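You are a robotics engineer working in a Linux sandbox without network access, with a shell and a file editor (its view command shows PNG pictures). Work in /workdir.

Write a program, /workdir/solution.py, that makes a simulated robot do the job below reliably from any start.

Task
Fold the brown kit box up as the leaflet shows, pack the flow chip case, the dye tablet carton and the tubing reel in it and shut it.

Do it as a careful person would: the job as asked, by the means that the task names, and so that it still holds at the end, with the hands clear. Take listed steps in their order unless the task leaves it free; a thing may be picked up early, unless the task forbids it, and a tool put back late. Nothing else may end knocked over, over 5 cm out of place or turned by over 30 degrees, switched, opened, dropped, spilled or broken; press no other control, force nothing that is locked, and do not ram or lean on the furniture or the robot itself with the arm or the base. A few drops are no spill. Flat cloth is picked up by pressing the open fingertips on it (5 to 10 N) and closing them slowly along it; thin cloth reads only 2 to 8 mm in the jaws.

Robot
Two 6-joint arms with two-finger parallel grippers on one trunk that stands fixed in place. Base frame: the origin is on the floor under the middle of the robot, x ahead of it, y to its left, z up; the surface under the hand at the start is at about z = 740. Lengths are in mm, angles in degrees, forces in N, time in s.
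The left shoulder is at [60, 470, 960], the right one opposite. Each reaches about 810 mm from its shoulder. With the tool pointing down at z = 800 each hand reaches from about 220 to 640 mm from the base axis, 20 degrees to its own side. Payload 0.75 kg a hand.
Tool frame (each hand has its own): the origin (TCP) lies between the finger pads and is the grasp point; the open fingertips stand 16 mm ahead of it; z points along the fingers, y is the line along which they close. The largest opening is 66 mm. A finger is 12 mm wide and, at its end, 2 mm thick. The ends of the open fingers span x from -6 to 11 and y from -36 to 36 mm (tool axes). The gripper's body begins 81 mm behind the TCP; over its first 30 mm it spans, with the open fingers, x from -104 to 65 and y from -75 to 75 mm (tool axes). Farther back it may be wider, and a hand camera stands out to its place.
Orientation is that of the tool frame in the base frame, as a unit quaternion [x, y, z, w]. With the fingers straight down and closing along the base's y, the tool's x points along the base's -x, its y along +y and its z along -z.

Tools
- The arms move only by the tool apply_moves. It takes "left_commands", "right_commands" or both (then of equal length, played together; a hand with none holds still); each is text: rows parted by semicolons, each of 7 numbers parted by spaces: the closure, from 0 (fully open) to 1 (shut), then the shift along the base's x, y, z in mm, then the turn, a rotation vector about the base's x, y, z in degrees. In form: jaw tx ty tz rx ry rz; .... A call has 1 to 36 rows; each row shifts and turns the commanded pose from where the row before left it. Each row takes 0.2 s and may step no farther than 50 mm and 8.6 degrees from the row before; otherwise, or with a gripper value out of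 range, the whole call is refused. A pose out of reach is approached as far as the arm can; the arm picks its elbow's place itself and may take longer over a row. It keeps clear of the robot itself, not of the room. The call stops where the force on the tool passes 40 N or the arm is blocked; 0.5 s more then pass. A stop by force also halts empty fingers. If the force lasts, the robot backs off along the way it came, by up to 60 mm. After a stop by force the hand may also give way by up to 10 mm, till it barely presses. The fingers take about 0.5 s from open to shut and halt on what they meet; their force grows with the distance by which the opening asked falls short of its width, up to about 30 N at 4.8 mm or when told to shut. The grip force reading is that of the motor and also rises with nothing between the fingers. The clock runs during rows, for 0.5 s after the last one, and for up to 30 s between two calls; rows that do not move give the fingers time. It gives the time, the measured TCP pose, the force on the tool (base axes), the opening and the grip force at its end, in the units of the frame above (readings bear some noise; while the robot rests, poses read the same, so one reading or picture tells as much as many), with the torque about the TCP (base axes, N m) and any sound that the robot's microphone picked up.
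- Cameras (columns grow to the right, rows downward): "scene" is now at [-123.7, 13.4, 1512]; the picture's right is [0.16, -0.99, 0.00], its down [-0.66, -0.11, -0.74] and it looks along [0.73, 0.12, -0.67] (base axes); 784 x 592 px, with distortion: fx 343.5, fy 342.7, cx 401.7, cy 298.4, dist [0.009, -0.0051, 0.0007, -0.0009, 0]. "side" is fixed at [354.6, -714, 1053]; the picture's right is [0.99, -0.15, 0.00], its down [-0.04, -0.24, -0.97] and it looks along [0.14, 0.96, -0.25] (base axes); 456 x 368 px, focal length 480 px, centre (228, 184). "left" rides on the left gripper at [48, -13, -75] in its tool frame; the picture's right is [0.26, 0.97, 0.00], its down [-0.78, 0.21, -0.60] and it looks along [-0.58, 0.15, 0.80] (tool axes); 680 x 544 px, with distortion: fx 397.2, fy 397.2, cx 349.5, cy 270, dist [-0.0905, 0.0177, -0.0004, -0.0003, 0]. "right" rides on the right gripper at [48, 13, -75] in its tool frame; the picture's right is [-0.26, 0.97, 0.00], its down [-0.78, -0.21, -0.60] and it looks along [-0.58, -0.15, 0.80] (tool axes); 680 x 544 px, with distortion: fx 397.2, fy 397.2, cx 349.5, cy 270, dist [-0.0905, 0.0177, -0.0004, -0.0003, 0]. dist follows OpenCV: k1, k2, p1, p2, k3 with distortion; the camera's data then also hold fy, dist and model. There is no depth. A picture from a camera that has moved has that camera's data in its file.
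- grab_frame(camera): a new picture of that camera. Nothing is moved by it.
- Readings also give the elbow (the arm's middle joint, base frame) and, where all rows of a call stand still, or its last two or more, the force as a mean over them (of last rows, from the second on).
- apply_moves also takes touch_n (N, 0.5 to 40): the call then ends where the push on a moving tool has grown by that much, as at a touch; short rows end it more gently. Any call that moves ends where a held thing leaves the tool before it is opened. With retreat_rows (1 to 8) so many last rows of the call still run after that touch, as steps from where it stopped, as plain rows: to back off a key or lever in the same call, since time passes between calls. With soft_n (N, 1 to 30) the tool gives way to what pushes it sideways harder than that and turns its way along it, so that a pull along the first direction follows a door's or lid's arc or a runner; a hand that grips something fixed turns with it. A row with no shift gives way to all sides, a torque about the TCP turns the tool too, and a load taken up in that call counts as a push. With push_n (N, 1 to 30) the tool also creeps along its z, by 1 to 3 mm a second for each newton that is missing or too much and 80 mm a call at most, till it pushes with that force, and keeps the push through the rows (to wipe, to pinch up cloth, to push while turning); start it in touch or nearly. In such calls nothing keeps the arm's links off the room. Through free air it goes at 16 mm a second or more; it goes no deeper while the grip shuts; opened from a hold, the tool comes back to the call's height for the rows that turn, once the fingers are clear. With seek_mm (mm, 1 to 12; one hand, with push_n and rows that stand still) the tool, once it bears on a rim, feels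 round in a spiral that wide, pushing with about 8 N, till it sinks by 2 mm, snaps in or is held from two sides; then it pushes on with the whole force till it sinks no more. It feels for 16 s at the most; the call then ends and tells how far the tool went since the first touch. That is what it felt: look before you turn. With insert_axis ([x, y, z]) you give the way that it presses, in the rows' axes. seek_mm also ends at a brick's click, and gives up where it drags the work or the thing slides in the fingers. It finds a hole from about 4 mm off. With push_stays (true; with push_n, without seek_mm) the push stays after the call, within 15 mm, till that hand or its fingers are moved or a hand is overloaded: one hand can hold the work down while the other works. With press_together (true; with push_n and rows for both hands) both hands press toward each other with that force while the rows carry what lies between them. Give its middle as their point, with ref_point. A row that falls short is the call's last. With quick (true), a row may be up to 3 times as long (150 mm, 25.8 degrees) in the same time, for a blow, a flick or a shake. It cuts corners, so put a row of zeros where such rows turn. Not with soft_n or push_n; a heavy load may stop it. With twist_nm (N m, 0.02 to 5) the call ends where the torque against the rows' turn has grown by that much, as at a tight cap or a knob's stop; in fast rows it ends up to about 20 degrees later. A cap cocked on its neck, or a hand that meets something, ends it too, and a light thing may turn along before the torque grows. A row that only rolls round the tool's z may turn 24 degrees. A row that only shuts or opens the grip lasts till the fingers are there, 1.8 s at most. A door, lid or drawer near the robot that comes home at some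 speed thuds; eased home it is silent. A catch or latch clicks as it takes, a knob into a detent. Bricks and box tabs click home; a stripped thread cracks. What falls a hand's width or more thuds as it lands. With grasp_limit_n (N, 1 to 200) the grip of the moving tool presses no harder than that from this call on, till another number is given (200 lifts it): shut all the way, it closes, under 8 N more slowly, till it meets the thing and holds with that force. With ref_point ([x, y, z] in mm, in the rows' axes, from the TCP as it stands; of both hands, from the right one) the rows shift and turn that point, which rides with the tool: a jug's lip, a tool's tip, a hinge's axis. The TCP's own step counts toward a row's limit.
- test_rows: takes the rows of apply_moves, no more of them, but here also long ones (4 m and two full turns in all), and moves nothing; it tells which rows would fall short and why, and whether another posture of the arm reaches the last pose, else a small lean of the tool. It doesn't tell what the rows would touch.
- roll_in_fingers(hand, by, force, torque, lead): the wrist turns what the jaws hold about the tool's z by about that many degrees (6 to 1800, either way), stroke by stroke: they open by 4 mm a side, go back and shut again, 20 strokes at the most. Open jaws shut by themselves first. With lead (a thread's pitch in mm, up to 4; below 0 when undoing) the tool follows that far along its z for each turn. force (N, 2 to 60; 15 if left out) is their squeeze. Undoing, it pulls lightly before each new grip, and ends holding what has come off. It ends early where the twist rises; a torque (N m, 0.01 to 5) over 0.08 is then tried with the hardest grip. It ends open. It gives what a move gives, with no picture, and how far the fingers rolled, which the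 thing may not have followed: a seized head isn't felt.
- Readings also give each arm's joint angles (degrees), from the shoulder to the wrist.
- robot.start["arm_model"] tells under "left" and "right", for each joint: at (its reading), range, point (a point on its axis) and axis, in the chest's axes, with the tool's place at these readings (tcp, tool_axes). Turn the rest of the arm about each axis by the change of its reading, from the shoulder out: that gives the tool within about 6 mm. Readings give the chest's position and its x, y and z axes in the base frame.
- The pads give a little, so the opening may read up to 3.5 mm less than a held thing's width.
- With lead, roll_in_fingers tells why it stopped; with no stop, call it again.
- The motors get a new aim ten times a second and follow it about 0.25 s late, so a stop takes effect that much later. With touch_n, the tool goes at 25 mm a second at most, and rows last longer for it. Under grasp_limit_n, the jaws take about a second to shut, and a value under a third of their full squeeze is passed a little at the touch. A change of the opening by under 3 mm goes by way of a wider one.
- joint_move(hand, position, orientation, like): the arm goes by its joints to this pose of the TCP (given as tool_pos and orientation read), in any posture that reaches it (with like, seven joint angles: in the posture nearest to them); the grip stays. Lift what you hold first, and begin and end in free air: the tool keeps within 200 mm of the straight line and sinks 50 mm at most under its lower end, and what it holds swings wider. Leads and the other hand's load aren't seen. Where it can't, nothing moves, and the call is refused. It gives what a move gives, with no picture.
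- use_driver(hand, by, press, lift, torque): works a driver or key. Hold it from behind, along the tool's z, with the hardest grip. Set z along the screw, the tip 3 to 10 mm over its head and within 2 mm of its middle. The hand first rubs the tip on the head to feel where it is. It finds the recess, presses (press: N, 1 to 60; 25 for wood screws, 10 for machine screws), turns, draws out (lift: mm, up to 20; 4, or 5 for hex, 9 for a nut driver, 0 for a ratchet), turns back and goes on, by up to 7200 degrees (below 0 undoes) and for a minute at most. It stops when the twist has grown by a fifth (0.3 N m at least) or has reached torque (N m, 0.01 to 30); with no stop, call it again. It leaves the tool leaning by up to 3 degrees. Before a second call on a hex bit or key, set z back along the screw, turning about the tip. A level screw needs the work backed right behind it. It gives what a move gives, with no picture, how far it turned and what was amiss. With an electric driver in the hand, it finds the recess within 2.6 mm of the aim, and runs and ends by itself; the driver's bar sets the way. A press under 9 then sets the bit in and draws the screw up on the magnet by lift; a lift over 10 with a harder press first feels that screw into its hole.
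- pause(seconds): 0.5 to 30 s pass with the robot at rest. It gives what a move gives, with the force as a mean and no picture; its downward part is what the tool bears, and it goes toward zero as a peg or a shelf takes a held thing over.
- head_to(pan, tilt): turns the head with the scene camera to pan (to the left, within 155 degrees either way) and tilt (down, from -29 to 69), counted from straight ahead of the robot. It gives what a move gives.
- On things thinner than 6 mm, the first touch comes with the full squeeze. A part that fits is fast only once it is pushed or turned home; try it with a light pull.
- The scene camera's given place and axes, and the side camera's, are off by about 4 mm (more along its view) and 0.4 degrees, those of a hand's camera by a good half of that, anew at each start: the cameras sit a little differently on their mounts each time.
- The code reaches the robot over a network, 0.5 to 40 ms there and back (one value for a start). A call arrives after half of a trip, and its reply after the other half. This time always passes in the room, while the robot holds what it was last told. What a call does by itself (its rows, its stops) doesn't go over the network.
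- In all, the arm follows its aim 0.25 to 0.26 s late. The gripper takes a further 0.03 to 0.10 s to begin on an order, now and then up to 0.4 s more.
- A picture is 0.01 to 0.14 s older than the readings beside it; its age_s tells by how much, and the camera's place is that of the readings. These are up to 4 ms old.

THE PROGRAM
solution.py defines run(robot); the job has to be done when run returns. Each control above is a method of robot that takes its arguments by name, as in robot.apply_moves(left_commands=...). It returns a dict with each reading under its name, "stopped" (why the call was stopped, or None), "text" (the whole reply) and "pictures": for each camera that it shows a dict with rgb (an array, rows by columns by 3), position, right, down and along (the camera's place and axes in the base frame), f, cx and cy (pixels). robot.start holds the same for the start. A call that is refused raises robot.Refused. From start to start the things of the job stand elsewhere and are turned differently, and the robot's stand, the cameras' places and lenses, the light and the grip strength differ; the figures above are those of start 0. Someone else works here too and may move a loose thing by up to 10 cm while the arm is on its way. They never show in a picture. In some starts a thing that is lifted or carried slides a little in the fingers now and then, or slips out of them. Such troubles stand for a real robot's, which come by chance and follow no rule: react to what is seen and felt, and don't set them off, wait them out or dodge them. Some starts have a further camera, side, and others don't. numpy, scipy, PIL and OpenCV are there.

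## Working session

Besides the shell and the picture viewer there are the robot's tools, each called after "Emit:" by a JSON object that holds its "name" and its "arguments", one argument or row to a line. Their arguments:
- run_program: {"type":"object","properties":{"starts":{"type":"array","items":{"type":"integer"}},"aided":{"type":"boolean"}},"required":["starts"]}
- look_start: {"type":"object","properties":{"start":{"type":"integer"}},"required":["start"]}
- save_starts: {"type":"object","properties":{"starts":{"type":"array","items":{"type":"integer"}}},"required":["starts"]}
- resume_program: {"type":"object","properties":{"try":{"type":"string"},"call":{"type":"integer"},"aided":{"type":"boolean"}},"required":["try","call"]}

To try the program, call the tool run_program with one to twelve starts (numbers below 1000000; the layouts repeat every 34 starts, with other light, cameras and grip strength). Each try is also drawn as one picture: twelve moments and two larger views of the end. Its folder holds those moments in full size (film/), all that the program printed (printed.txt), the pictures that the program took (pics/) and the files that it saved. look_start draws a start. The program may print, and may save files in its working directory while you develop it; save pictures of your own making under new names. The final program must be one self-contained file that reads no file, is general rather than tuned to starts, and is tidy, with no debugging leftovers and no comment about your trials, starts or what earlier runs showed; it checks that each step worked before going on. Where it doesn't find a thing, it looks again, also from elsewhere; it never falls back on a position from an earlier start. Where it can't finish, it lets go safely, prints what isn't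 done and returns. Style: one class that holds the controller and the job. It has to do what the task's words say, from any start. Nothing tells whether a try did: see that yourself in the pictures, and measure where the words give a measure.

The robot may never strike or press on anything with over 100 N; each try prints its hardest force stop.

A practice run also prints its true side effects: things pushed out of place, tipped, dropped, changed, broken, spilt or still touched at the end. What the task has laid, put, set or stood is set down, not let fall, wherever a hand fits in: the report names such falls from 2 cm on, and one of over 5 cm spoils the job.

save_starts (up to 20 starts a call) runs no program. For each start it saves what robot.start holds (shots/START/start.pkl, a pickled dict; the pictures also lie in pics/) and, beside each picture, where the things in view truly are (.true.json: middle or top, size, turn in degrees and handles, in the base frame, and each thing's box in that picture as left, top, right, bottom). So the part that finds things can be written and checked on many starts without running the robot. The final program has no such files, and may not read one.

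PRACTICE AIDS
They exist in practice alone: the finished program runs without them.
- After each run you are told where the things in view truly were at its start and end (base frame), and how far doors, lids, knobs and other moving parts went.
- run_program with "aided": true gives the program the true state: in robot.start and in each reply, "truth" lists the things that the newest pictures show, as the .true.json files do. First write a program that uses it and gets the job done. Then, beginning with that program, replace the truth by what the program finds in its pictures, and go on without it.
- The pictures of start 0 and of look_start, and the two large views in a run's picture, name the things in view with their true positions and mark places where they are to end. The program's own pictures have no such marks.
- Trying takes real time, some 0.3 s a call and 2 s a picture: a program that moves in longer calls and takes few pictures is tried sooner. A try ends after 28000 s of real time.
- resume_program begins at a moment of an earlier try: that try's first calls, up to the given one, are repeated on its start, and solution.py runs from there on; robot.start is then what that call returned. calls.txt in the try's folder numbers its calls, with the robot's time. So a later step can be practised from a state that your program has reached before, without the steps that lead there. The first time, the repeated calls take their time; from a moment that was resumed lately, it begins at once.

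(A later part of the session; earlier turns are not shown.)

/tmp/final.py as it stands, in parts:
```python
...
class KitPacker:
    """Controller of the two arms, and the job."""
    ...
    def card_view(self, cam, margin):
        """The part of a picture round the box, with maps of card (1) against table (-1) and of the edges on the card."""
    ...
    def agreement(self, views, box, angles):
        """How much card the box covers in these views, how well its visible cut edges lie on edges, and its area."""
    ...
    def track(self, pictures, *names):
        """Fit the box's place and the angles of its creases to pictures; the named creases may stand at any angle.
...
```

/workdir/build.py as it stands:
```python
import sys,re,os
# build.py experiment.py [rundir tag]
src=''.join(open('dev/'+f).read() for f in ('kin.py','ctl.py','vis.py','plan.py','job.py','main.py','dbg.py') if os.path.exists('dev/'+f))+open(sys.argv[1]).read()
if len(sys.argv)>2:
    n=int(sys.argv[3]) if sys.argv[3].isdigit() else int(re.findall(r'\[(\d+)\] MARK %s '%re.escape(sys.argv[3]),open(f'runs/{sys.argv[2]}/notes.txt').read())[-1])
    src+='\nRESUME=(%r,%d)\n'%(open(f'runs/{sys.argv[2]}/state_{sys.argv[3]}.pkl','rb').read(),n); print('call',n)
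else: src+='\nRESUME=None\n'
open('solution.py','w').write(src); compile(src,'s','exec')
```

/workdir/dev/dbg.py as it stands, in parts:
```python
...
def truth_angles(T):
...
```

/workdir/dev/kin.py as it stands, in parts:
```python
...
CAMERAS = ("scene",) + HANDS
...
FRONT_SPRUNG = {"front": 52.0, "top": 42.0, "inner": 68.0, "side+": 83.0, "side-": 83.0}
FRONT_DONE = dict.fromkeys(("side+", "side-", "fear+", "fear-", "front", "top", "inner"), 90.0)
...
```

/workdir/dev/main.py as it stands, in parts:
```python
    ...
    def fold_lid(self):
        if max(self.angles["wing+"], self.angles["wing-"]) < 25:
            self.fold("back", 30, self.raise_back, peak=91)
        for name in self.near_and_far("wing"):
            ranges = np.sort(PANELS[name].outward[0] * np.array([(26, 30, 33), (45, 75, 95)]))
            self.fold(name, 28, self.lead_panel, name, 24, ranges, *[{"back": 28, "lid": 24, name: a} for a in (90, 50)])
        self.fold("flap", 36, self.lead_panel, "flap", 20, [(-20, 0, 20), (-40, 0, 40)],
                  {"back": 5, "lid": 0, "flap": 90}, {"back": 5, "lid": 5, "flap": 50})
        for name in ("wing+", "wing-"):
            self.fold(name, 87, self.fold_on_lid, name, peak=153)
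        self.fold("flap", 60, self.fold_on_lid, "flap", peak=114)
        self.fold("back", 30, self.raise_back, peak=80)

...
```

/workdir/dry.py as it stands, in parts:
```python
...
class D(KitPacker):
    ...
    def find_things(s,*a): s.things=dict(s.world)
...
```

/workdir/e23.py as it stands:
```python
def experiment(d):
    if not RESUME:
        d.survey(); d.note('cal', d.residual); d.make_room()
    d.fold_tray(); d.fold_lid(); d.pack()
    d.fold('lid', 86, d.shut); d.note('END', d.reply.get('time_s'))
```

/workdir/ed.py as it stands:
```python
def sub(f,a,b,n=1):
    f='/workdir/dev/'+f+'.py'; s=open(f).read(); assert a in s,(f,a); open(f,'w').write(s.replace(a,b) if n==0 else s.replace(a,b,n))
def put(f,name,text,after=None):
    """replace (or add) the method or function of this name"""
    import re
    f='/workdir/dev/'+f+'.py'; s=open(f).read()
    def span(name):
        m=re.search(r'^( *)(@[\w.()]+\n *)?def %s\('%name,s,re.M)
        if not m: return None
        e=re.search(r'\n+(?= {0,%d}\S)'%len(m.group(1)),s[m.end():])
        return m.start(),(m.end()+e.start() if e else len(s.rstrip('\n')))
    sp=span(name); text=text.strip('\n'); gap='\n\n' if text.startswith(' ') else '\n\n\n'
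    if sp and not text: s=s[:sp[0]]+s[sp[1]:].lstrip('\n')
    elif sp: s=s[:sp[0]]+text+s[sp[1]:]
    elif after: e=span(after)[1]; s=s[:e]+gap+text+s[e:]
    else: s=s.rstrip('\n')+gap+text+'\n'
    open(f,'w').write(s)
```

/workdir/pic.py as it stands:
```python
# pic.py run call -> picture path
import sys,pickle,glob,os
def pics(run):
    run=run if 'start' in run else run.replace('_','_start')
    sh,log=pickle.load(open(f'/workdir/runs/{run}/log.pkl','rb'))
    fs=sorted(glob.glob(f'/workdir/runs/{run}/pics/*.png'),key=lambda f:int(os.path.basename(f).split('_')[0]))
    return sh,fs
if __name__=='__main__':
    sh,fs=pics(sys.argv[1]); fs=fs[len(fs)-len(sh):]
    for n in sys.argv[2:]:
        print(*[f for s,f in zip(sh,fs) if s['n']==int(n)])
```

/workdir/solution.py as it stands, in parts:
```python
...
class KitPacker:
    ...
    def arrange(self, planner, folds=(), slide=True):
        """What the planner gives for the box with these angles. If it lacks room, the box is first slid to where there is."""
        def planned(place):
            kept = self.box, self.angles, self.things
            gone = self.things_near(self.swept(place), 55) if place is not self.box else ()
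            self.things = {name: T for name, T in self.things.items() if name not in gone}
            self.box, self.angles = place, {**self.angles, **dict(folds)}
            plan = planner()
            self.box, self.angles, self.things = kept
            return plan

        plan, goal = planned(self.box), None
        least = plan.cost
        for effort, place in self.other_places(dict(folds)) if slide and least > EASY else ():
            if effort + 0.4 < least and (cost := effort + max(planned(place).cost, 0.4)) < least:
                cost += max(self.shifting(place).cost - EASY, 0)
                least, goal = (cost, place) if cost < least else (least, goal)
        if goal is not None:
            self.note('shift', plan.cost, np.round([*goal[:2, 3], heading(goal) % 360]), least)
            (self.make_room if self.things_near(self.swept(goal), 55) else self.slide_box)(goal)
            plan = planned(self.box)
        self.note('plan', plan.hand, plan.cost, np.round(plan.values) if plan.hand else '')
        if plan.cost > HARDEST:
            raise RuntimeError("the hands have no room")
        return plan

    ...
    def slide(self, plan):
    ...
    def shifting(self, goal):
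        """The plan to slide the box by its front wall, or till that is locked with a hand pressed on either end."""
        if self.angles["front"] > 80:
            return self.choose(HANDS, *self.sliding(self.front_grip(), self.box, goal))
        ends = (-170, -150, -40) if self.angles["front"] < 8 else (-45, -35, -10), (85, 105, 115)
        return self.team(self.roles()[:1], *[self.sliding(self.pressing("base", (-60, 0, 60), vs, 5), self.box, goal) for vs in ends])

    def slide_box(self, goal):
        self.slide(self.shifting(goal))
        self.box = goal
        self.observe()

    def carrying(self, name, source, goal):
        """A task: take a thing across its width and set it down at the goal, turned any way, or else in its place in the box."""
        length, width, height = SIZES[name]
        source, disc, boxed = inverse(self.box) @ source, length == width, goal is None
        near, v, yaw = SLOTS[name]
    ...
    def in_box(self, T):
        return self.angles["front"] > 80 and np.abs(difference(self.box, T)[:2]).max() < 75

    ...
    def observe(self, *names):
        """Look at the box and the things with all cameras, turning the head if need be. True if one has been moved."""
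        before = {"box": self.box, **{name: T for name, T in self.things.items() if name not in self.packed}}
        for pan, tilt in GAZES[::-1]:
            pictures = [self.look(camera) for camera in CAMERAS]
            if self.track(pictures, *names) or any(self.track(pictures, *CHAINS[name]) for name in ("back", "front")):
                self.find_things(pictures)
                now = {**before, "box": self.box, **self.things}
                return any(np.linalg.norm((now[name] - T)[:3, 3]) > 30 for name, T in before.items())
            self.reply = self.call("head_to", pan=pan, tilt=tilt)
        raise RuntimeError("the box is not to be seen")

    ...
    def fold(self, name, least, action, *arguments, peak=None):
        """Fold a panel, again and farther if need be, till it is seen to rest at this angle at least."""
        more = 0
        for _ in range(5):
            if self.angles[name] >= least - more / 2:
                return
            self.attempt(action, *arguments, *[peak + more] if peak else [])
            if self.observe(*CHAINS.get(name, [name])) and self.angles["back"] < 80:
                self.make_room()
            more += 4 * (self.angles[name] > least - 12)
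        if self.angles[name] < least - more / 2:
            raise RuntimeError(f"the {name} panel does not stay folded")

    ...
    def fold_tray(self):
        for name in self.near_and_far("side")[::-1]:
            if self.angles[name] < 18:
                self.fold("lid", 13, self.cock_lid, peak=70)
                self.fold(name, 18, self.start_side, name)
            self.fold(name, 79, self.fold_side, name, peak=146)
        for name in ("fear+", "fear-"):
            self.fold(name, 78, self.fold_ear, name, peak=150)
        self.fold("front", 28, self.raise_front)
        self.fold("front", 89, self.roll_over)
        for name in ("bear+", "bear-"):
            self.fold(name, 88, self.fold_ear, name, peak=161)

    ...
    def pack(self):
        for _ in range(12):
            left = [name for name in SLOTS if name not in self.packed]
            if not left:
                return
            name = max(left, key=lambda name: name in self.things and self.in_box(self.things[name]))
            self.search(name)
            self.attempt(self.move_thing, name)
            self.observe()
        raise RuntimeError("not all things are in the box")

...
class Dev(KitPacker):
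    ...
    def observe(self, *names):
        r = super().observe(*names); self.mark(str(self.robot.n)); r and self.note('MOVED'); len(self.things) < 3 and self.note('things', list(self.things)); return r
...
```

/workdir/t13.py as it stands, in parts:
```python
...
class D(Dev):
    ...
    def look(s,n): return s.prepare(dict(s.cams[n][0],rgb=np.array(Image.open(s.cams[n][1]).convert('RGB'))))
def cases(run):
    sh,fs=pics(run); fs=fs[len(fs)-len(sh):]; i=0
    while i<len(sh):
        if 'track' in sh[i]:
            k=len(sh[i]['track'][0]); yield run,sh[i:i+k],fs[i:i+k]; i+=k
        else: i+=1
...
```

```bash
cd /workdir && cat dev/dbg.py dry.py ang.py n.sh; ls runs | tail -20
```

```text
np.set_printoptions(precision=2, suppress=True, linewidth=200)
SHORT = {'right side':'side+','left side':'side-','right front ear':'fear+','left front ear':'fear-','right back ear':'bear+','left back ear':'bear-','front wall':'front','wall top':'top','inner wall':'inner','back wall':'back','lid':'lid','lid flap':'flap','right lid wing':'wing+','left lid wing':'wing-'}
def truth_angles(T):
    A = {SHORT[k[14:]]: t['now'] for k, t in T.items() if k[14:] in SHORT}
    for k, t in T.items():
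        n = SHORT.get(k[14:], '')
        if 'ear' in n and 'side' + n[-1] not in A and 'brown kit box' in T:
            a = np.array(t['axis']) @ turn(EZ, T['brown kit box']['yaw']); s = 1 if n[-1] == '+' else -1
            a = a * s * (1 if n[0] == 'b' else -1); A['side' + n[-1]] = math.degrees(math.atan2(math.hypot(a[1], a[2]), s * a[0]))
    if 'back' not in A and 'brown kit box lid' in T and T['brown kit box']['tilt'] < 2: A['back'] = math.degrees(math.asin(min(1, (T['brown kit box lid']['pivot'][2] - 741.5) / 51.1)))
    return A
class Spy:
    def __init__(self, robot):
        self.r = robot; self.start = robot.start; self.n = 0; self.log = []; self.truth = {}; self.npic = 0
        self.eat(robot.start)
    def eat(self, r):
        self.fresh = [t['name'] for t in r.get('truth', [])]
        for t in r.get('truth', []): self.truth[t['name']] = t
    def __getattr__(self, k):
        def f(**kw):
            self.n += 1
            r = getattr(self.r, k)(**kw); self.eat(r)
            self.log.append((k, kw, {a: b for a, b in r.items() if a != 'pictures'}))
            for l in r['text'].splitlines():
                if 'sound' in l or 'heard' in l or 'microphone' in l: OUT.write('[%d] %s\n' % (self.n, l))
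            return r
        return f
OUT = open('notes.txt', 'w')
class Dev(KitPacker):
    def __init__(self, robot):
        super().__init__(Spy(robot)); self.robot.Refused = robot.Refused; self.shots = []
    def note(self, *a):
        OUT.write('[%d] ' % self.robot.n + ' '.join('%.2f' % x if isinstance(x, float) else str(x) for x in a) + '\n'); OUT.flush()
    def true_box(self):
        b = self.robot.truth['brown kit box']; return pose(turn(EZ, b['yaw']), [*b['centre'][:2], TABLE_Z])
    def true_angles(self):
        return truth_angles({k: self.robot.truth[k] for k in self.robot.fresh})
    def tell(self, tag, hand=None):
        s = ''
        if 'brown kit box' in self.robot.truth:
            b = self.robot.truth['brown kit box']
            s = 'box %d %d %d y%d t%d ' % (*b['centre'], b['yaw'], b['tilt']) + ' '.join('%s=%.1f' % kv for kv in sorted(self.true_angles().items()) if abs(kv[1]) > .25)
        if hand:
            s += ' | tip %s err %s F %s' % (carry(inverse(self.box), self.tip(hand)[:3, 3]).round(1), ((self.tip(hand)[:3, 3] - self.aim[hand][0]) @ self.box[:3, :3]).round(1), (np.array(self.reply[hand + '_force']) @ self.box[:3, :3]).round(1))
        self.note(tag, s)
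    def say(self, tag, hand=None, cam='scene'):
        if self.robot.truth: self.look(cam); self.report(tag, hand, self.true_angles())
    def report(self, tag, hand, now):
        last = self.__dict__.setdefault('said', {})
        b = self.robot.truth['brown kit box']; now['box'] = np.array([*b['centre'], b['yaw'], b['tilt']])
        now.update({k[:3]: np.array([*t['centre'], t['yaw'], t['tilt']]) for k, t in self.robot.truth.items() if k in SIZES})
        s = ' '.join('%s=%s' % (k, np.round(v).astype(int)) for k, v in sorted(now.items()) if np.abs(wrap(v - last.get(k, 0))).max() > 2.4)
        last.update({k: v for k, v in now.items() if np.abs(wrap(v - last.get(k, 0))).max() > 2.4})
        if hand: s += ' | err %s F %s o %.0f' % (((self.tip(hand)[:3, 3] - self.aim[hand][0]) @ self.box[:3, :3]).round().astype(int), (np.array(self.reply[hand + '_force']) @ self.box[:3, :3]).round().astype(int), self.reply[hand + '_opening'])
        self.note(tag, s)
    def cheat(self, seen):
        got = truth_angles(seen); self.angles.update(got)
        A, B = [], []
        for k, t in seen.items():
            if k[14:] in SHORT and 'wing' not in k:
                A.append(hinge_frame(SHORT[k[14:]], self.angles)[:3, 3]); B.append(t['pivot'])
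        T = self.true_box()
        x = least_squares(lambda x: (carry(nudged(T, [x[0], x[1], 0, 0, 0, x[2]]), A) - B)[:, :2].ravel(), np.zeros(3)).x
        T = nudged(T, [x[0], x[1], 0, 0, 0, x[2]])
        if 'bias' not in self.__dict__: self.bias = self.box @ inverse(T)
        self.box = self.bias @ T
    def track(self, pictures, *names):
        seen = {}
        for s in self.shots[-len(pictures):]: seen.update(s['truth']); s['track'] = (tuple(c['name'] for c in pictures), names)
        ok = super().track(pictures, *names)
        if not ok or self.score < .8: self.note('TRACK', ok, self.score)
        if 'brown kit box' in seen and self.things:
            box, angles = self.box, dict(self.angles); self.cheat(seen); e = difference(self.box, box)[[0, 1, 5]]; A = truth_angles(seen)
            bad = {k: round(angles[k] - v) for k, v in A.items() if abs(angles[k] - v) > (15 if k in ('top', 'inner') else 7)}
            if len(pictures) == 3: self.report('=>', None, A)
            if np.abs(e).max() > 3 or bad and len(pictures) == 3: self.note('ERR', e.round(), *['%s%+d' % kv for kv in bad.items()])
            self.box, self.angles = box, angles
        elif len(pictures) == 3:
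            last = self.__dict__.setdefault('said2', {}); now = dict(self.angles, box=np.array([*self.box[:2, 3], heading(self.box)]))
            new = {k: v for k, v in now.items() if np.abs(v - last.get(k, 0)).max() > 3.5}; last.update(new)
            self.note('~>', *['%s=%s' % (k, np.round(v).astype(int)) for k, v in new.items()])
        return ok
    def observe(self, *names):
        r = super().observe(*names); self.mark(str(self.robot.n)); r and self.note('MOVED'); len(self.things) < 3 and self.note('things', list(self.things)); return r
    def why(self, hand, path, other):
        out = {}
        for loc in path:
            way, = placed(self.box, [loc]); q = self.solve(hand, way); t, o = self.card_points(way.folds)
            if q is None: return 'no reach'
            for k, v in dict(q=short([*(JOINT_RANGE[1] - q), *(q - JOINT_RANGE[0]), q[4] - 12], 18), table=short((HAND_SHELL @ way.R[2]).min() + way.p[2] - TABLE_Z - 5, 25), room=short(clearance(way, self.room_points()), (12, 30)), hand=short(np.subtract(clearance(way, other), 12), 35), card=short(np.add(clearance(loc, o), (2, 0)), (6, 20)), own=short(np.add(clearance(loc, t), (7, 0)), (5, 15))).items(): out[k] = max(out.get(k, 0), v)
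        return ' '.join('%s %.1f' % kv for kv in out.items() if kv[1] > .15)
    def state(self):
        s = {k: v for k, v in self.__dict__.items() if k not in ('robot', 'shots', 'reply')}
        s['aim'] = {h: tuple(w) for h, w in self.aim.items()}
        return pickle.loads(pickle.dumps(s))
    def look(self, name):
        cam = super().look(name)
        self.shots.append(dict({k: v for k, v in cam.items() if not (isinstance(v, np.ndarray) and v.size > 100)}, n=self.robot.n, state=self.state(), reply={k: v for k, v in self.reply.items() if k != 'pictures'}, truth={k: self.robot.truth[k] for k in self.robot.fresh}))
        return cam
    def move(self, paths, *a, **k):
        super().move(paths, *a, **k)
        self.robot.log[-1][2]['ctl'] = {h: (self.command[h], self.way[h], self.posture[h] - self.trim[h], self.aim[h].force) for h in paths}
    def mark(self, tag):
        pickle.dump(self.state(), open('state_%s.pkl' % tag, 'wb')); tag.isdigit() or self.note('MARK ' + tag, 't', self.reply.get('time_s'))
    def restore(self, blob, n):
        self.__dict__.update(pickle.loads(blob)); self.robot.n = n
        self.aim = {h: Way(*w) for h, w in self.aim.items()}
        if self.lead['left'].shape != LEAD.shape: self.lead = {h: LEAD.copy() for h in HANDS}; self.lags = {h: [] for h in HANDS}
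    def finish(self):
        pickle.dump((self.shots, self.robot.log), open('log.pkl', 'wb'))
def run(robot):
    d = Dev(robot)
    try:
        if RESUME: d.restore(*RESUME)
        experiment(d)
    except Exception as e:
        import traceback; d.note('EXC', repr(e)[:150], [(f.name, f.lineno) for f in traceback.extract_tb(e.__traceback__)][:1:-1][:4]); print('EXCEPTION')
    d.finish()
tn=lambda a: math.tan(math.radians(a)); sn=lambda a: math.sin(math.radians(a)); cs=lambda a: math.cos(math.radians(a))
# dry run of the whole job against an ideal robot: dry.py starts... (V=1 for all notes)
import sys,pickle,os,time,io,re,numpy as np,multiprocessing as mp
sys.path.insert(0,'/workdir/dev'); from util import truth,start
os.makedirs('/tmp/dry',exist_ok=True)
src=''.join(open('dev/'+f+'.py').read() for f in ('kin','ctl','vis','plan','job','main')); os.chdir('/tmp/dry'); exec(compile(src,'src','exec'))
class D(KitPacker):
    score=0
    def read_angles(s,h): return s.posture[h]-s.trim[h] if h in s.trim else KitPacker.read_angles(s,h)
    learn_lag=say=check_grip=lambda *a,**k:None
    track=lambda *a:True
    def look(s,n): return KitPacker.look(s,n)
    def note(s,*a): s.log.append(a); hasattr(s,'f') and print('%d'%time.process_time(),*['%.1f'%x if isinstance(x,float) else x for x in a],file=s.f,flush=True)
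    def find_things(s,*a): s.things=dict(s.world)
    def find_thing(s,c,n): return 1,s.world[n]
    def sliding(s,hold,source,goal):
        for n,T in s.world.items():
            if T is source: s.world[n]=goal; s.slid=1
        return super().sliding(hold,source,goal)
    def move_thing(s,n,goal=None):
        s.slid=0; super().move_thing(n,goal)
        if not s.slid: s.packed.add(n) if goal is None else s.world.update({n:goal})
    def attempt(s,action,*a):
        k=len(s.log); lid=s.angles['lid']; super().attempt(action,*a)
        if any(l[0]=='SETBACK' for l in s.log[k:]): return
        n=a[0] if a and isinstance(a[0],str) else ''
        s.angles.update({'cock_lid':{'lid':34},'start_side':{n:35,'lid':lid*.63},'fold_side':{n:83},'fold_ear':{n:92},'raise_front':{'front':48,'top':10,'inner':8},'roll_over':FRONT_DONE,
          'raise_back':{'back':44,'lid':33},'lead_panel':{n:47,'back':32,'lid':26} if n!='flap' else {n:45,'back':0,'lid':17},'fold_on_lid':{n:68 if n=='flap' else 92,'lid':11},'shut':{'lid':92,'back':89,'flap':86}}.get(action.__name__,{}))
def job(k):
    st=start(k); T=truth(k)
    class R:
        Refused=Exception; start=st
        def __getattr__(s,k): return lambda **kw: dict(st,stopped=None,text='',left_force=np.zeros(3),right_force=np.zeros(3))
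    d=D(R()); d.log=[]; d.f=open('/tmp/dry/%d.txt'%k,'w'); t=time.process_time(); sys.stdout=io.StringIO()
    d.world={n:flat(*T[n]['centre'],T[n]['yaw']) for n in SIZES}
    try:
        d.calibrate=lambda c: setattr(d,'look',lambda *a:True) or True; d.survey()
        d.make_room()
        if not os.environ.get('ROOM'): d.fold_tray(); d.fold_lid()
        else: d.angles.update(FRONT_DONE,**{'bear+':92,'bear-':92,'wing+':92,'wing-':92,'flap':68,'back':50,'lid':26})
        d.pack()
        if not os.environ.get('ROOM'): d.attempt(d.shut)
    except Exception as e:
        import traceback; d.log.append(('EXC',repr(e)[:120],[(f.name,f.lineno) for f in traceback.extract_tb(e.__traceback__)][:0:-1][:3]))
    out='%d (%.0fs):'%(k,time.process_time()-t); do=''
    for l in d.log:
        if l[0]=='DO': do=l[1][:6]+':'+''.join(x[:5] for x in l[2:3] if isinstance(x,str)); out+=' mv' if l[-1] is True else ''
        elif l[0] in('plan','slide','carry','travel'):
            c=[x for x in l if isinstance(x,float)][0]
            if c>.9 or os.environ.get('V') or l[0]=='slide' and 'move' in do: out+=' %s%s=%.1f'%(do,'' if l[0] in('plan','carry') else '/'+l[0],c)
        elif l[0]=="seen": pass
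        elif l[0]=='shift': out+=' %s<%.1f %d,%d,%d>'%(do,l[1],*l[2])
        elif l[0]=='station': out+=' @%d,%d,%d'%(*l[1],l[2]%360)
        else: out+=' [%s %s]'%(do,' '.join(map(str,l))[:200 if l[0]=='EXC' else 30])
    return out[:int(os.environ.get('W',400))]
for o in mp.Pool(2).imap(job,map(int,sys.argv[1:])): print(o)
# ang.py pattern names runs...: true angles in the last pictures before each note that matches
import sys,re,pickle,math,numpy as np
src=open('dev/kin.py').read(); exec(src); s=open('dev/dbg.py').read(); exec(s[:s.index('class Spy')])
for run in sys.argv[3:]:
    run=run.replace('_','_start'); sh,log=pickle.load(open(f'runs/{run}/log.pkl','rb')); out=[]
    for n in re.findall(r'^\[(\d+)\] (?:%s)'%sys.argv[1],open(f'runs/{run}/notes.txt').read(),re.M)[:int(__import__('os').environ.get('N',9))]:
        A={}
        for x in sh:
            if x['n']<=int(n) and 'brown kit box' in x['truth']: A.update(truth_angles(x['truth']))
        out.append('%s: '%n+' '.join('%d'%round(A.get(k,0)) for k in sys.argv[2].split(',')))
    print(run[:3]+run[9:].rjust(3),' | '.join(out))
#!/bin/bash
# compact notes of a run: n.sh run [first call] [last call]
python3 - "$@" <<'P'
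import sys,re,glob
f=sorted(glob.glob('runs/%s/notes.txt'%(sys.argv[1].replace('_','_start') if len(sys.argv)>1 else '*')))[-1]; a,b=(list(map(int,sys.argv[2:]))+[0,9999][len(sys.argv[2:]):])
o=''
for l in open(f):
    m=re.match(r'\[(\d+)\] (.*)',l)
    if not m or not a<=int(m[1])<=b: continue
    t=re.sub(r'\s+',' ',m[2]).replace('[ ','[').replace('. ',' ').replace('.]',']').replace(' | err ',' e').replace(' F [',' F[')
    o+='\n%s %s:'%(m[1],t[3:30]) if t.startswith('DO') else ' '+t[:170 if 'SETBACK' not in t else 45]+';'
print(o)
P
056_start15
056_start16
056_start17
056_start18
056_start20
057_start17
058_start16
059_start16
060_start16
060_start21
060_start22
060_start23
060_start25
060_start27
060_start28
060_start29
060_start30
060_start32
060_start4
060_start7
```

```bash
cd /workdir && cat > t17.py <<'E'
from t13 import *
def two(c):
    run,sh,fs=c; cams,names=sh[0]['track']; seen={}
    for s in sh: seen.update(s['truth'])
    A=truth_angles(seen)
    d=D(sh[0]['state']); d.cams={s['name']:(s,f) for s,f in zip(sh,fs)}
    P=[d.look(c) for c in cams]
    KitPacker.track(d,P,*names)
    views=[d.card_view(c,65) for c in P]
    base=d.agreement(views,d.box,{**d.angles,**FRONT_DONE})[:2]
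    alts=[d.agreement(views,d.box,{**d.angles,**FRONT_DONE,**f})[:2]-base for f in (FRONT_SPRUNG,dict(front=70,top=50,inner=75),dict(front=45,top=40,inner=50))]
    return run,sh[-1]['n'],[round(A.get(k,-1)) for k in ('front','top','inner')],round(d.angles['front']),[int(a.sum()) for a in alts],[int(a[0]) for a in alts]
if __name__=='__main__':
    cs=[c for r in sys.argv[1:] for c in cases(r) if len(c[1])==3 and c[1][0]['state']['angles']['front']>80]
    R=mp.Pool(2).map(two,cs,1)
    for r in R:
        if 0<=r[2][0]<85 or max(r[4])>-500: print(*r)
    print(len(R))
E
OMP_NUM_THREADS=1 timeout 550 python3 t17.py 060_7 060_27 060_22 060_4 060_30 2>&1 | tail -50
```

```text
060_7 758 [53, 45, 69] 90 [2663, 2596, 886] [2517, 2598, 1061]
060_7 761 [53, 45, 69] 90 [2723, 2604, 874] [2553, 2597, 1056]
060_7 770 [-1, 36, 59] 90 [4504, 2076, 5256] [4119, 2326, 5342]
060_7 789 [-1, 36, 59] 90 [4165, 2223, 5390] [3863, 2402, 5330]
060_7 798 [-1, 36, 57] 90 [3681, 1987, 4953] [3516, 2259, 5020]
060_7 817 [-1, 36, 57] 90 [3731, 2066, 4996] [3522, 2267, 5029]
060_7 860 [10, 41, 67] 90 [-5654, -2473, -6191] [-5545, -2360, -6224]
060_7 869 [14, 36, 57] 90 [3524, 1373, 2718] [3337, 1469, 2730]
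060_7 872 [14, 36, 57] 90 [3471, 1363, 2619] [3243, 1436, 2629]
060_7 881 [13, 36, 57] 90 [3696, 1366, 3184] [3310, 1443, 3177]
060_7 884 [13, 36, 57] 90 [3789, 1395, 3272] [3365, 1461, 3270]
060_7 928 [11, 46, 71] 90 [-4655, -2736, -7154] [-4896, -2215, -7116]
060_7 937 [13, 36, 57] 90 [-3202, -1004, -3408] [-3211, -1109, -3757]
060_7 940 [13, 36, 57] 90 [-3005, -824, -3300] [-3074, -975, -3780]
060_27 657 [52, 45, 69] 90 [2774, 2560, 391] [2296, 2464, 591]
060_27 694 [52, 45, 69] 90 [4231, 2522, 1684] [3483, 2504, 1863]
060_27 730 [52, 45, 69] 90 [4901, 2527, 2129] [3970, 2522, 2222]
060_27 763 [52, 45, 69] 90 [2960, 2509, 379] [2347, 2408, 617]
060_27 791 [47, 43, 71] 90 [5534, 2061, 3185] [4678, 2195, 3255]
060_27 810 [47, 43, 71] 90 [5396, 1974, 2897] [4830, 2045, 3101]
060_27 827 [41, 45, 70] 90 [5622, 1866, 4623] [5218, 1985, 4664]
060_27 836 [14, 47, 71] 90 [4554, 1370, 4759] [4474, 1633, 4827]
060_27 839 [14, 47, 71] 90 [4530, 1368, 4763] [4462, 1633, 4825]
060_27 848 [13, 42, 66] 90 [4457, 1308, 5138] [4461, 1575, 5175]
060_27 851 [13, 42, 66] 90 [4464, 1294, 5127] [4461, 1575, 5173]
060_27 860 [14, 46, 71] 90 [4853, 1501, 4501] [4523, 1695, 4549]
060_27 863 [14, 46, 71] 90 [4859, 1497, 4488] [4520, 1690, 4536]
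060_27 872 [13, 47, 71] 90 [4898, 1463, 4799] [4704, 1699, 4887]
060_27 875 [13, 47, 71] 90 [4892, 1465, 4810] [4722, 1698, 4895]
060_27 884 [13, 42, 66] 90 [4774, 1397, 5392] [4653, 1634, 5489]
060_27 887 [13, 42, 66] 90 [4780, 1406, 5415] [4650, 1634, 5492]
060_27 896 [13, 42, 66] 90 [5122, 1415, 5645] [4877, 1669, 5720]
060_27 899 [13, 42, 66] 90 [5166, 1406, 5660] [4893, 1668, 5731]
060_27 908 [13, 41, 66] 90 [5146, 1473, 5639] [4877, 1728, 5711]
060_27 911 [13, 41, 66] 90 [5117, 1425, 5651] [4860, 1700, 5733]
060_27 920 [13, 41, 65] 90 [5038, 1448, 5527] [4791, 1711, 5550]
060_27 923 [13, 41, 65] 90 [5030, 1429, 5512] [4780, 1705, 5548]
060_27 932 [13, 41, 65] 90 [5076, 1440, 5511] [4796, 1717, 5548]
060_27 935 [13, 41, 65] 90 [5096, 1421, 5511] [4799, 1708, 5549]
060_27 944 [13, 41, 65] 90 [5140, 1434, 5597] [4825, 1722, 5631]
060_27 947 [13, 41, 65] 90 [5166, 1403, 5588] [4825, 1696, 5622]
94
```

```bash
cd /workdir && cat > p.py <<'E'
from ed import *
put('vis','check_front','''
    def check_front(self, pictures):
        """Note it if these pictures show that the front wall has come open again."""
        if self.angles["front"] > 80:
            views = [self.card_view(cam, 65) for cam in pictures]
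            self.angles = max(self.angles, {**self.angles, **FRONT_SPRUNG},
                              key=lambda angles: self.agreement(views, self.box, angles)[:2].sum())
''')
sub('main','''                self.find_things(pictures)
                now =''','''                self.check_front(pictures)
                self.find_things(pictures)
                now =''')
sub('main','''        return self.angles["front"] > 80 and np.abs(difference''','''        return self.angles["inner"] > 45 and np.abs(difference''')
put('main','slide_box','''
    def slide_box(self, goal):
        locked = self.angles["front"] > 80
        self.slide(self.shifting(goal))
        self.box = goal
        self.observe()
        if locked and self.angles["front"] < 80:
            raise RuntimeError("the front wall has come open")
''')
sub('main','''        for _ in range(5):
            if self.angles[name] >=''','''        for _ in range(5):
            if name != "front" and self.angles["inner"] > 45:
                self.lock_front()
            if self.angles[name] >=''')
put('main','lock_front','''
    def lock_front(self):
        self.fold("front", 89, self.roll_over)
''',after='fold')
sub('main','''        self.fold("front", 89, self.roll_over)
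        for name in ("bear+"''','''        self.lock_front()
        for name in ("bear+"''')
sub('main','''            if self.angles[name] < 18:
                self.fold("lid", 13, self.cock_lid, peak=70)
                self.fold(name, 18, self.start_side, name)
''','''            self.fold(name, 18, self.start_side, name)
''')
sub('main','''        for _ in range(12):
            left =''','''        for _ in range(12):
            self.lock_front()
            left =''')
E
python3 p.py && tail -12 dev/vis.py && OMP_NUM_THREADS=1 timeout 500 python3 dry.py 14 3 && python3 build.py e23.py && python3 -c "import ast;ast.parse(open('solution.py').read())"
```

```text
        self.score = card / max(area, 1)
        if card > 0.6 * area:
            self.box, self.angles = found
            self.angles.update(FRONT_DONE if self.angles["front"] > 80 else {})
        return card > 0.6 * area

    def check_front(self, pictures):
        """Note it if these pictures show that the front wall has come open again."""
        if self.angles["front"] > 80:
            views = [self.card_view(cam, 65) for cam in pictures]
            self.angles = max(self.angles, {**self.angles, **FRONT_SPRUNG},
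                              key=lambda angles: self.agreement(views, self.box, angles)[:2].sum())
14 (33s): @390,60,180 [cock_l: low 31.091841729120688] [cock_l: low 27.984921475361602] [roll_o: press 0.3133411626027896 [  1.] [roll_o: EXC TypeError("'bool' object is not subscriptable") [('project', 185), ('card_view', 805), ('check_front', 882)]]
3 (28s): @420,50,180 [cock_l: low 30.93116757715859] [cock_l: low 14.635355037595104] [roll_o: press 0.24587313542341604 [ -1] [roll_o: EXC TypeError("'bool' object is not subscriptable") [('project', 185), ('card_view', 805), ('check_front', 882)]]
```

```bash
cd /workdir && ./n.sh 060_32 60 260 | cut -c1-420; ./n.sh 060_4 60 260 | cut -c1-300
```

```text
 => box=[275 108 741 -173 0] dye=[409 446 749 -106 0] flo=[422 334 749 176 0] tub=[508 -297 749 5 0];
63 slide_box: slide left 0.05 [1 -13 -160 -2 -7 -15]; => box=[304 64 742 180 0]; => ;
77 cock_lid 70: plan right 0.09 [1 8 25 21 54]; slipped 4.00; slipped 16.00; slipped 12.00; pried e[-1 -3 2] F[-1 -1 -2] o 54; peak flap=3 lid=70 e[0 0 2] F[1 3 -1] o 54; => lid=34;
124 start_side side-: shift 6.39 [312 264 180] 2.60; station [311.5 264 ] 179.50;
124 move_thing flow chip case: plan left 0.00 [-1 0 0 0]; seen [-0.61 0.93 1 ] 1.2469524; => flo=[528 377 749 175 0];
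143 move_thing dye tablet carto: plan left 0.00 [1 0 0 0]; seen [0.69 -0.4 -4 ] 1.2179997; => dye=[410 545 749 -102 0];
161 slide_box: slide left 0.54 [-1 34 -155 30 -14 3]; ERR [-0 4 -0] lid+16; => box=[311 248 742 179 0]; => ; plan left 0.27 [1 52 15 37]; forked back=-2 box=[310 246 759 179 7] lid=10 e[-1 -1 -1] F[-3 0 -1] o 4; => box=[310 247 742 179 0];
203 start_side side-: plan left 0.13 [-1 42 15 27]; forked box=[307 247 750 -180 3] lid=5 side-=80 e[-4 -3 0] F[-3 -1 0] o 4; => box=[307 247 742 -180 0] side-=40;
225 fold_side side- 146: plan left 0.68 [1 8 7 38 40]; peak back=0 bear-=-12 fear-=-12 lid=11 side-=140 e[-3 0 2] F[-6 -1 6] o 41;
 => box=[340 18 741 19 0] dye=[303 400 749 -50 0] flo=[453 437 749 -149 0] tub=[484 -228 749 -80 0];
60 move_thing dye tablet carto: plan left 0.03 [1 17 14 117]; seen [-3.24 1.43 8.5 ] 1.203873; => dye=[319 485 749 59 0];
76 move_thing tubing reel: plan right 0.00 [-1 0 0 0]; seen [0.83 0.5 0 ] 2.0189419; => tub=[478 -342 749 -80 0];
91 slide_box: slide right 0.06 [1 0 -150 0 0 0]; => box=[388 -56 742 4 0]; => ;
107 cock_lid 70: plan left 0.07 [-1 -22 16 -2 44]; slipped 12.00; slipped 20.00; pried lid=8 e[0 -1 -2] F[2 -1 -2] o 44; peak box=[385 -58 741 2 0] flap=3 lid=69 e[1 -2 0] F[-2 4 -1] o 45; => lid=32;
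162 start_side side+: plan right 0.19 [-1 -40 16 -37]; forked back=-3 box=[382 -54 771 1 12] lid=15 side+=80 e[4 -3 1] F[4 2 -1] o 4; => box=[382 -57 742 1 0] lid=21 side+=39;
185 fold_side side+ 146: plan right 0.15 [-1 -11 7 -40 43]; peak back=0 bear+=-9 fear+=-9 side+=139 e[4 0 2] F[5 2 6] o 44; => fear+=-1 side+=82;
223 start_side side-: shift 1.61 [405 -60 1] 0.70; slide right 0.02 [1 0 -150 0 0 0]; => box=[402 -58 742 1 0] lid=25; plan right 0.23 [-1 47 15 16]; forked bear+=-1 box=[404 -55 761 1 8] lid=9 side-=83 e[-3 -1 0] F[-3 -3 1] o 4; stop stopped in row 5 (right hand):; => box=[410 -55 743 3 0] lid=15 s
259 fold_side side- 146: plan right 0.17 [1 14 0 40 43];
```

```bash
cd /workdir && sed -i 's/learn_lag=say=check_grip=/learn_lag=say=check_grip=check_front=/; s/elif l\[0\]=="seen": pass/elif l[0] in("seen","low","press"): pass/' dry.py && OMP_NUM_THREADS=1 timeout 500 python3 dry.py 14 3 && python3 build.py e23.py && cp -r dev old/dev_1225
```

```text
(no output)
```

```bash
cd /workdir; tail -5 /tmp/dry/14.txt /tmp/dry/3.txt | cut -c1-200; wc -l /tmp/dry/14.txt; ps aux | grep dry.py | head
```

```text
37 /tmp/dry/14.txt
agent    11885  0.0  0.0   4320  2684 ?        S    12:29   0:00 grep dry.pytail: option used in invalid context -- 5
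```

```bash
cd /workdir && tail -n 12 /tmp/dry/14.txt | cut -c1-200; tail -n 5 /tmp/dry/3.txt | cut -c1-200
```

```text
25 DO fold_ear fear- 150
26 plan left 0.7 [ -1.  41.  32.   2. -32.]
27 DO raise_front
27 plan left 0.1 [-1.  0. 20.  0. 42.]
28 DO roll_over
29 plan left 0.2 [-1. 38. 20. 15.]
30 press 0.3 [  1.  39. -20.  47.]
32 DO fold_ear bear+ 161
33 plan right 0.2 [ -1.  40. -20.   2.  36.]
34 DO fold_ear bear- 161
35 plan right 0.1 [  1.  41. -24.  11. -18.]
36 DO raise_back 91
25 DO fold_ear bear+ 161
26 plan right 0.4 [-1. 36. -9.  3. 31.]
27 DO fold_ear bear- 161
29 plan right 0.2 [ -1.  41. -33.  11.  16.]
30 DO raise_back 91
```

```bash
cd /workdir && sed -i "s/lid=s.angles\['lid'\]; super().attempt(action,\*a)/super().attempt(action,*a); lid=s.angles['lid']*2/" dry.py && cat > p.py <<'E'
from ed import *
sub('main','''< 25:
            self.fold("back", 30''','''< 25:
            self.fold("lid", 6, self.cock_lid, peak=50)
            self.fold("back", 30''')
E
python3 p.py; OMP_NUM_THREADS=1 timeout 200 python3 dry.py 14 3; python3 build.py e23.py && rm -rf old/dev_1225 && cp -r dev old/dev_1225
```

```text
14 (74s): @390,60,180 move_t:tubin<1.6 390,25,180> move_t:tubin/slide=0.1 move_t:tubin/travel=0.9 move_t:tubin/travel=0.9
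3 (182s): @420,50,180 raise_:<1.3 420,50,168> raise_:<1.0 445,50,168> raise_:=1.0 move_t:tubin<3.3 420,15,168> move_t:tubin/slide=0.1
```

```bash
cd /workdir && cat > t18.py <<'E'
from t13 import *
for c in cases('060_7'):
    run,sh,fs=c
    if len(sh)==3 and sh[-1]['n'] in range(700,762):
        d=D(sh[0]['state']); d.cams={s['name']:(s,f) for s,f in zip(sh,fs)}
        P=[d.look(c) for c in CAMERAS]; d.check_front(P); print(sh[-1]['n'],d.angles['front'])
E
OMP_NUM_THREADS=1 python3 t18.py
```

```text
703 90.0
727 90.0
749 90.0
758 52.0
761 52.0
```

Emit:
{"name": "run_program", "arguments": {
  "starts": [7,22,25,27,30,32,35,36,37,40,42,44],
  "aided": true
}}

```text
start 7: the program ran to its end; ended at 602 s after 290 calls; force stops 0; side effects: none; picture: runs/061_start7/film.png
truly, at the start (base frame, mm): brown kit box middle [347.0, -63.0, 741.0], turned -22.0 degrees; flow chip case middle [396.0, 352.0, 749.0], turned -76.0 degrees; brown kit box inside top [348.0, -61.0, 743.0], turned -22.0 degrees; dye tablet carton middle [325.0, 283.0, 749.0], turned -95.0 degrees; tubing reel middle [309.0, -350.0, 749.0], turned 3.0 degrees; brown kit box left lid wing middle [334.0, 161.0, 741.0], turned to 0.0 degrees (shut 90.0, open 0.0); brown kit box lid flap middle [457.0, 208.0, 741.0], turned to 0.0 degrees (shut 90.0, open 0.0); brown kit box lid middle [422.0, 122.0, 741.0], turned to 0.0 degrees (shut 90.0, open 0.0); brown kit box front wall middle [308.0, -157.0, 741.0], turned to -0.0 degrees (shut 90.0, open 0.0); brown kit box wall top middle [298.0, -184.0, 741.0], turned to -0.0 degrees (shut 90.0, open 0.0); brown kit box inner wall middle [287.0, -210.0, 741.0], turned to 0.0 degrees (shut 90.0, open 0.0); brown kit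 box right front ear middle [407.0, -198.0, 741.0], turned to -0.0 degrees (shut 90.0, open 0.0); brown kit box left front ear middle [209.0, -117.0, 741.0], turned to -0.0 degrees (shut 90.0, open 0.0); brown kit box left back ear middle [286.0, 72.0, 741.0], turned to 0.0 degrees (shut 90.0, open 0.0); brown kit box right side middle [446.0, -103.0, 741.0], turned to -0.0 degrees (shut 90.0, open 0.0); brown kit box back wall middle [385.0, 32.0, 741.0], turned to -0.0 degrees (shut 90.0, open 0.0)
truly, at the end (base frame, mm): brown kit box middle [403.0, -39.0, 742.0], turned -11.0 degrees; flow chip case middle [396.0, 434.0, 749.0], turned -80.0 degrees; brown kit box inside top [403.0, -38.0, 744.0], turned -11.0 degrees; dye tablet carton middle [527.0, 434.0, 749.0], turned -94.0 degrees; tubing reel middle [309.0, -350.0, 749.0], turned 3.0 degrees; brown kit box lid flap middle [460.0, 243.0, 776.0], turned to 1.3 degrees (shut 90.0, open 0.0); brown kit box left lid wing middle [348.0, 176.0, 757.0], turned to 0.3 degrees (shut 90.0, open 0.0); brown kit box inner wall middle [372.0, -196.0, 742.0], turned to 0.1 degrees (shut 90.0, open 0.0); brown kit box wall top middle [377.0, -168.0, 742.0], turned to 0.1 degrees (shut 90.0, open 0.0); brown kit box lid middle [442.0, 154.0, 756.0], turned to 13.4 degrees (shut 90.0, open 0.0); brown kit box right front ear middle [467.0, -157.0, 767.0], turned to -0.8 degrees (shut 90.0, open 0.0); brown kit box front wall middle [383.0, -140.0, 742.0], turned to 0.3 degrees (shut 90.0, open 0.0); brown kit box left front ear middle [278.0, -119.0, 742.0], turned to 0.3 degrees (shut 90.0, open 0.0); brown kit box left back ear middle [318.0, 81.0, 743.0], turned to 0.1 degrees (shut 90.0, open 0.0); brown kit box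 right lid wing middle [537.0, 138.0, 757.0], turned to 0.3 degrees (shut 90.0, open 0.0); brown kit box back wall middle [423.0, 61.0, 742.0], turned to -2.0 degrees (shut 90.0, open 0.0)
truly, parts that move: brown kit box left lid wing turns from 90 (shut) to 0 (open) degrees: 0 at the start, 0 to 0.3 on the way, 0.3 at the end; brown kit box lid flap turns from 90 (shut) to 0 (open) degrees: 0 at the start, -0.1 to 5 on the way, 1.3 at the end; brown kit box lid turns from 90 (shut) to 0 (open) degrees: 0 at the start, 0 to 69.7 on the way, 13.4 at the end; brown kit box front wall turns from 90 (shut) to 0 (open) degrees: -0 at the start, -0.2 to 0.3 on the way, 0.3 at the end; brown kit box wall top turns from 90 (shut) to 0 (open) degrees: -0 at the start, -0.1 to 0.1 on the way, 0.1 at the end; brown kit box inner wall turns from 90 (shut) to 0 (open) degrees: 0 at the start, 0 to 0.1 on the way, 0.1 at the end; brown kit box right front ear turns from 90 (shut) to 0 (open) degrees: -0 at the start, -9.1 to -0 on the way, -0.8 at the end; brown kit box left front ear turns from 90 (shut) to 0 (open) degrees: -0 at the start, -0 to 0.3 on the way, 0.3 at the end
Setback: the dye tablet carton is not in the fingers
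Setback: the blank does not tip far enough
Setback: the blank does not tip far enough
Setback: the blank does not tip far enough
Setback: the blank does not tip far enough
Setback: the blank does not tip far enough
EXCEPTION

start 22: the program ran to its end; ended at 1886 s after 858 calls; force stops 0; side effects: none; picture: runs/061_start22/film.png
truly, at the start (base frame, mm): brown kit box middle [483.0, 0.0, 741.0], turned 176.0 degrees; flow chip case middle [544.0, 278.0, 749.0], turned -97.0 degrees; brown kit box inside top [482.0, -2.0, 743.0], turned 176.0 degrees; dye tablet carton middle [445.0, 287.0, 749.0], turned 174.0 degrees; tubing reel middle [461.0, -384.0, 749.0], turned 54.0 degrees; brown kit box right back ear middle [368.0, -94.0, 741.0], turned to 0.0 degrees (shut 90.0, open 0.0); brown kit box right lid wing middle [371.0, -195.0, 741.0], turned to 0.0 degrees (shut 90.0, open 0.0); brown kit box right side middle [376.0, 8.0, 741.0], turned to -0.0 degrees (shut 90.0, open 0.0); brown kit box back wall middle [475.0, -102.0, 741.0], turned to -0.0 degrees (shut 90.0, open 0.0); brown kit box lid middle [467.0, -199.0, 741.0], turned to 0.0 degrees (shut 90.0, open 0.0); brown kit box lid flap middle [460.0, -291.0, 741.0], turned to 0.0 degrees (shut 90.0, open 0.0); brown kit box right front ear middle [384.0, 110.0, 741.0], turned to -0.0 degrees (shut 90.0, open 0.0); brown kit box left lid wing middle [563.0, -210.0, 741.0], turned to 0.0 degrees (shut 90.0, open 0.0); brown kit box left back ear middle [582.0, -110.0, 741.0], turned to 0.0 degrees (shut 90.0, open 0.0); brown kit box front wall middle [490.0, 102.0, 741.0], turned to -0.0 degrees (shut 90.0, open 0.0); brown kit box left side middle [589.0, -9.0,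 741.0], turned to -0.0 degrees (shut 90.0, open 0.0)
truly, at the end (base frame, mm): brown kit box middle [407.0, 38.0, 741.0], turned 165.0 degrees; flow chip case middle [378.0, 52.0, 752.0], turned 75.0 degrees; brown kit box inside top [407.0, 37.0, 743.0], turned 165.0 degrees; dye tablet carton middle [439.0, 51.0, 752.0], turned -15.0 degrees; tubing reel middle [426.0, -1.0, 752.0], turned -136.0 degrees; brown kit box right front ear middle [376.0, 123.0, 767.0], turned to 89.6 degrees (shut 90.0, open 0.0); brown kit box wall top middle [426.0, 109.0, 793.0], turned to 81.3 degrees (shut 90.0, open 0.0); brown kit box front wall middle [427.0, 113.0, 767.0], turned to 89.5 degrees (shut 90.0, open 0.0); brown kit box inner wall middle [425.0, 106.0, 768.0], turned to 97.8 degrees (shut 90.0, open 0.0); brown kit box lid flap middle [424.0, 101.0, 765.0], turned to 85.0 degrees (shut 90.0, open 0.0); brown kit box left front ear middle [477.0, 96.0, 767.0], turned to 89.6 degrees (shut 90.0, open 0.0); brown kit box right side middle [328.0, 59.0, 767.0], turned to 89.8 degrees (shut 90.0, open 0.0); brown kit box right lid wing middle [332.0, 53.0, 770.0], turned to 91.9 degrees (shut 90.0, open 0.0); brown kit box lid middle [406.0, 32.0, 789.0], turned to 94.8 degrees (shut 90.0, open 0.0); brown kit box back wall middle [387.0, -37.0, 767.0], turned to 87.8 degrees (shut 90.0, open 0.0); brown kit box left back ear middle [440.0, -46.0, 767.0], turned to 91.1 degrees (shut 90.0, open 0.0)
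truly, parts that move: brown kit box right back ear turns from 90 (shut) to 0 (open) degrees: 0 at the start, -19.6 to 160.1 on the way, 91.1 at the end; brown kit box right lid wing turns from 90 (shut) to 0 (open) degrees: 0 at the start, -0.2 to 155 on the way, 91.9 at the end; brown kit box right side turns from 90 (shut) to 0 (open) degrees: -0 at the start, -0 to 143.3 on the way, 89.8 at the end; brown kit box back wall turns from 90 (shut) to 0 (open) degrees: -0 at the start, -4.1 to 90.6 on the way, 87.8 at the end; brown kit box lid turns from 90 (shut) to 0 (open) degrees: 0 at the start, 0 to 94.8 on the way, 94.8 at the end; brown kit box lid flap turns from 90 (shut) to 0 (open) degrees: 0 at the start, -0.1 to 116.4 on the way, 85 at the end; brown kit box right front ear turns from 90 (shut) to 0 (open) degrees: -0 at the start, -19.7 to 155.6 on the way, 89.6 at the end; brown kit box left lid wing turns from 90 (shut) to 0 (open) degrees: 0 at the start, -12.1 to 154.6 on the way, 91.5 at the end
Setback: the blank does not tip far enough

start 25: the program ran to its end; ended at 681 s after 299 calls; force stops 0; side effects: none; picture: runs/061_start25/film.png
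truly, at the start (base frame, mm): brown kit box middle [362.0, -43.0, 741.0], turned -157.0 degrees; flow chip case middle [522.0, 296.0, 749.0], turned 43.0 degrees; brown kit box inside top [363.0, -45.0, 743.0], turned -157.0 degrees; dye tablet carton middle [275.0, 263.0, 749.0], turned -105.0 degrees; tubing reel middle [338.0, -422.0, 749.0], turned 175.0 degrees; brown kit box inner wall middle [300.0, 104.0, 741.0], turned to -0.0 degrees (shut 90.0, open 0.0); brown kit box wall top middle [311.0, 77.0, 741.0], turned to -0.0 degrees (shut 90.0, open 0.0); brown kit box front wall middle [322.0, 51.0, 741.0], turned to -0.0 degrees (shut 90.0, open 0.0); brown kit box left front ear middle [421.0, 93.0, 741.0], turned to -0.0 degrees (shut 90.0, open 0.0); brown kit box right back ear middle [303.0, -179.0, 741.0], turned to 0.0 degrees (shut 90.0, open 0.0); brown kit box right front ear middle [224.0, 10.0, 741.0], turned to -0.0 degrees (shut 90.0, open 0.0); brown kit box back wall middle [402.0, -138.0, 741.0], turned to -0.0 degrees (shut 90.0, open 0.0); brown kit box right side middle [263.0, -85.0, 741.0], turned to -0.0 degrees (shut 90.0, open 0.0); brown kit box left side middle [461.0, -2.0, 741.0], turned to -0.0 degrees (shut 90.0, open 0.0); brown kit box right lid wing middle [352.0, -267.0, 741.0], turned to 0.0 degrees (shut 90.0, open 0.0); brown kit box lid middle [439.0, -227.0, 741.0], turned to 0.0 degrees (shut 90.0, open 0.0)
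truly, at the end (base frame, mm): brown kit box middle [401.0, 8.0, 742.0], turned -164.0 degrees; flow chip case middle [521.0, 346.0, 749.0], turned 46.0 degrees; brown kit box inside top [402.0, 6.0, 744.0], turned -164.0 degrees; dye tablet carton middle [317.0, 343.0, 749.0], turned -163.0 degrees; tubing reel middle [338.0, -422.0, 749.0], turned 175.0 degrees; brown kit box lid flap middle [480.0, -269.0, 778.0], turned to 1.3 degrees (shut 90.0, open 0.0); brown kit box right lid wing middle [364.0, -212.0, 758.0], turned to 0.4 degrees (shut 90.0, open 0.0); brown kit box lid middle [456.0, -182.0, 757.0], turned to 14.3 degrees (shut 90.0, open 0.0); brown kit box inner wall middle [357.0, 161.0, 742.0], turned to 0.2 degrees (shut 90.0, open 0.0); brown kit box wall top middle [365.0, 134.0, 742.0], turned to 0.1 degrees (shut 90.0, open 0.0); brown kit box left front ear middle [456.0, 130.0, 767.0], turned to -1.2 degrees (shut 90.0, open 0.0); brown kit box right back ear middle [326.0, -120.0, 743.0], turned to 0.2 degrees (shut 90.0, open 0.0); brown kit box front wall middle [373.0, 106.0, 742.0], turned to 0.3 degrees (shut 90.0, open 0.0); brown kit box left lid wing middle [549.0, -159.0, 758.0], turned to 0.3 degrees (shut 90.0, open 0.0); brown kit box back wall middle [429.0, -91.0, 742.0], turned to -1.9 degrees (shut 90.0, open 0.0); brown kit box right front ear middle [270.0, 77.0, 742.0], turned to 0.3 degrees (shut 90.0, open 0.0)
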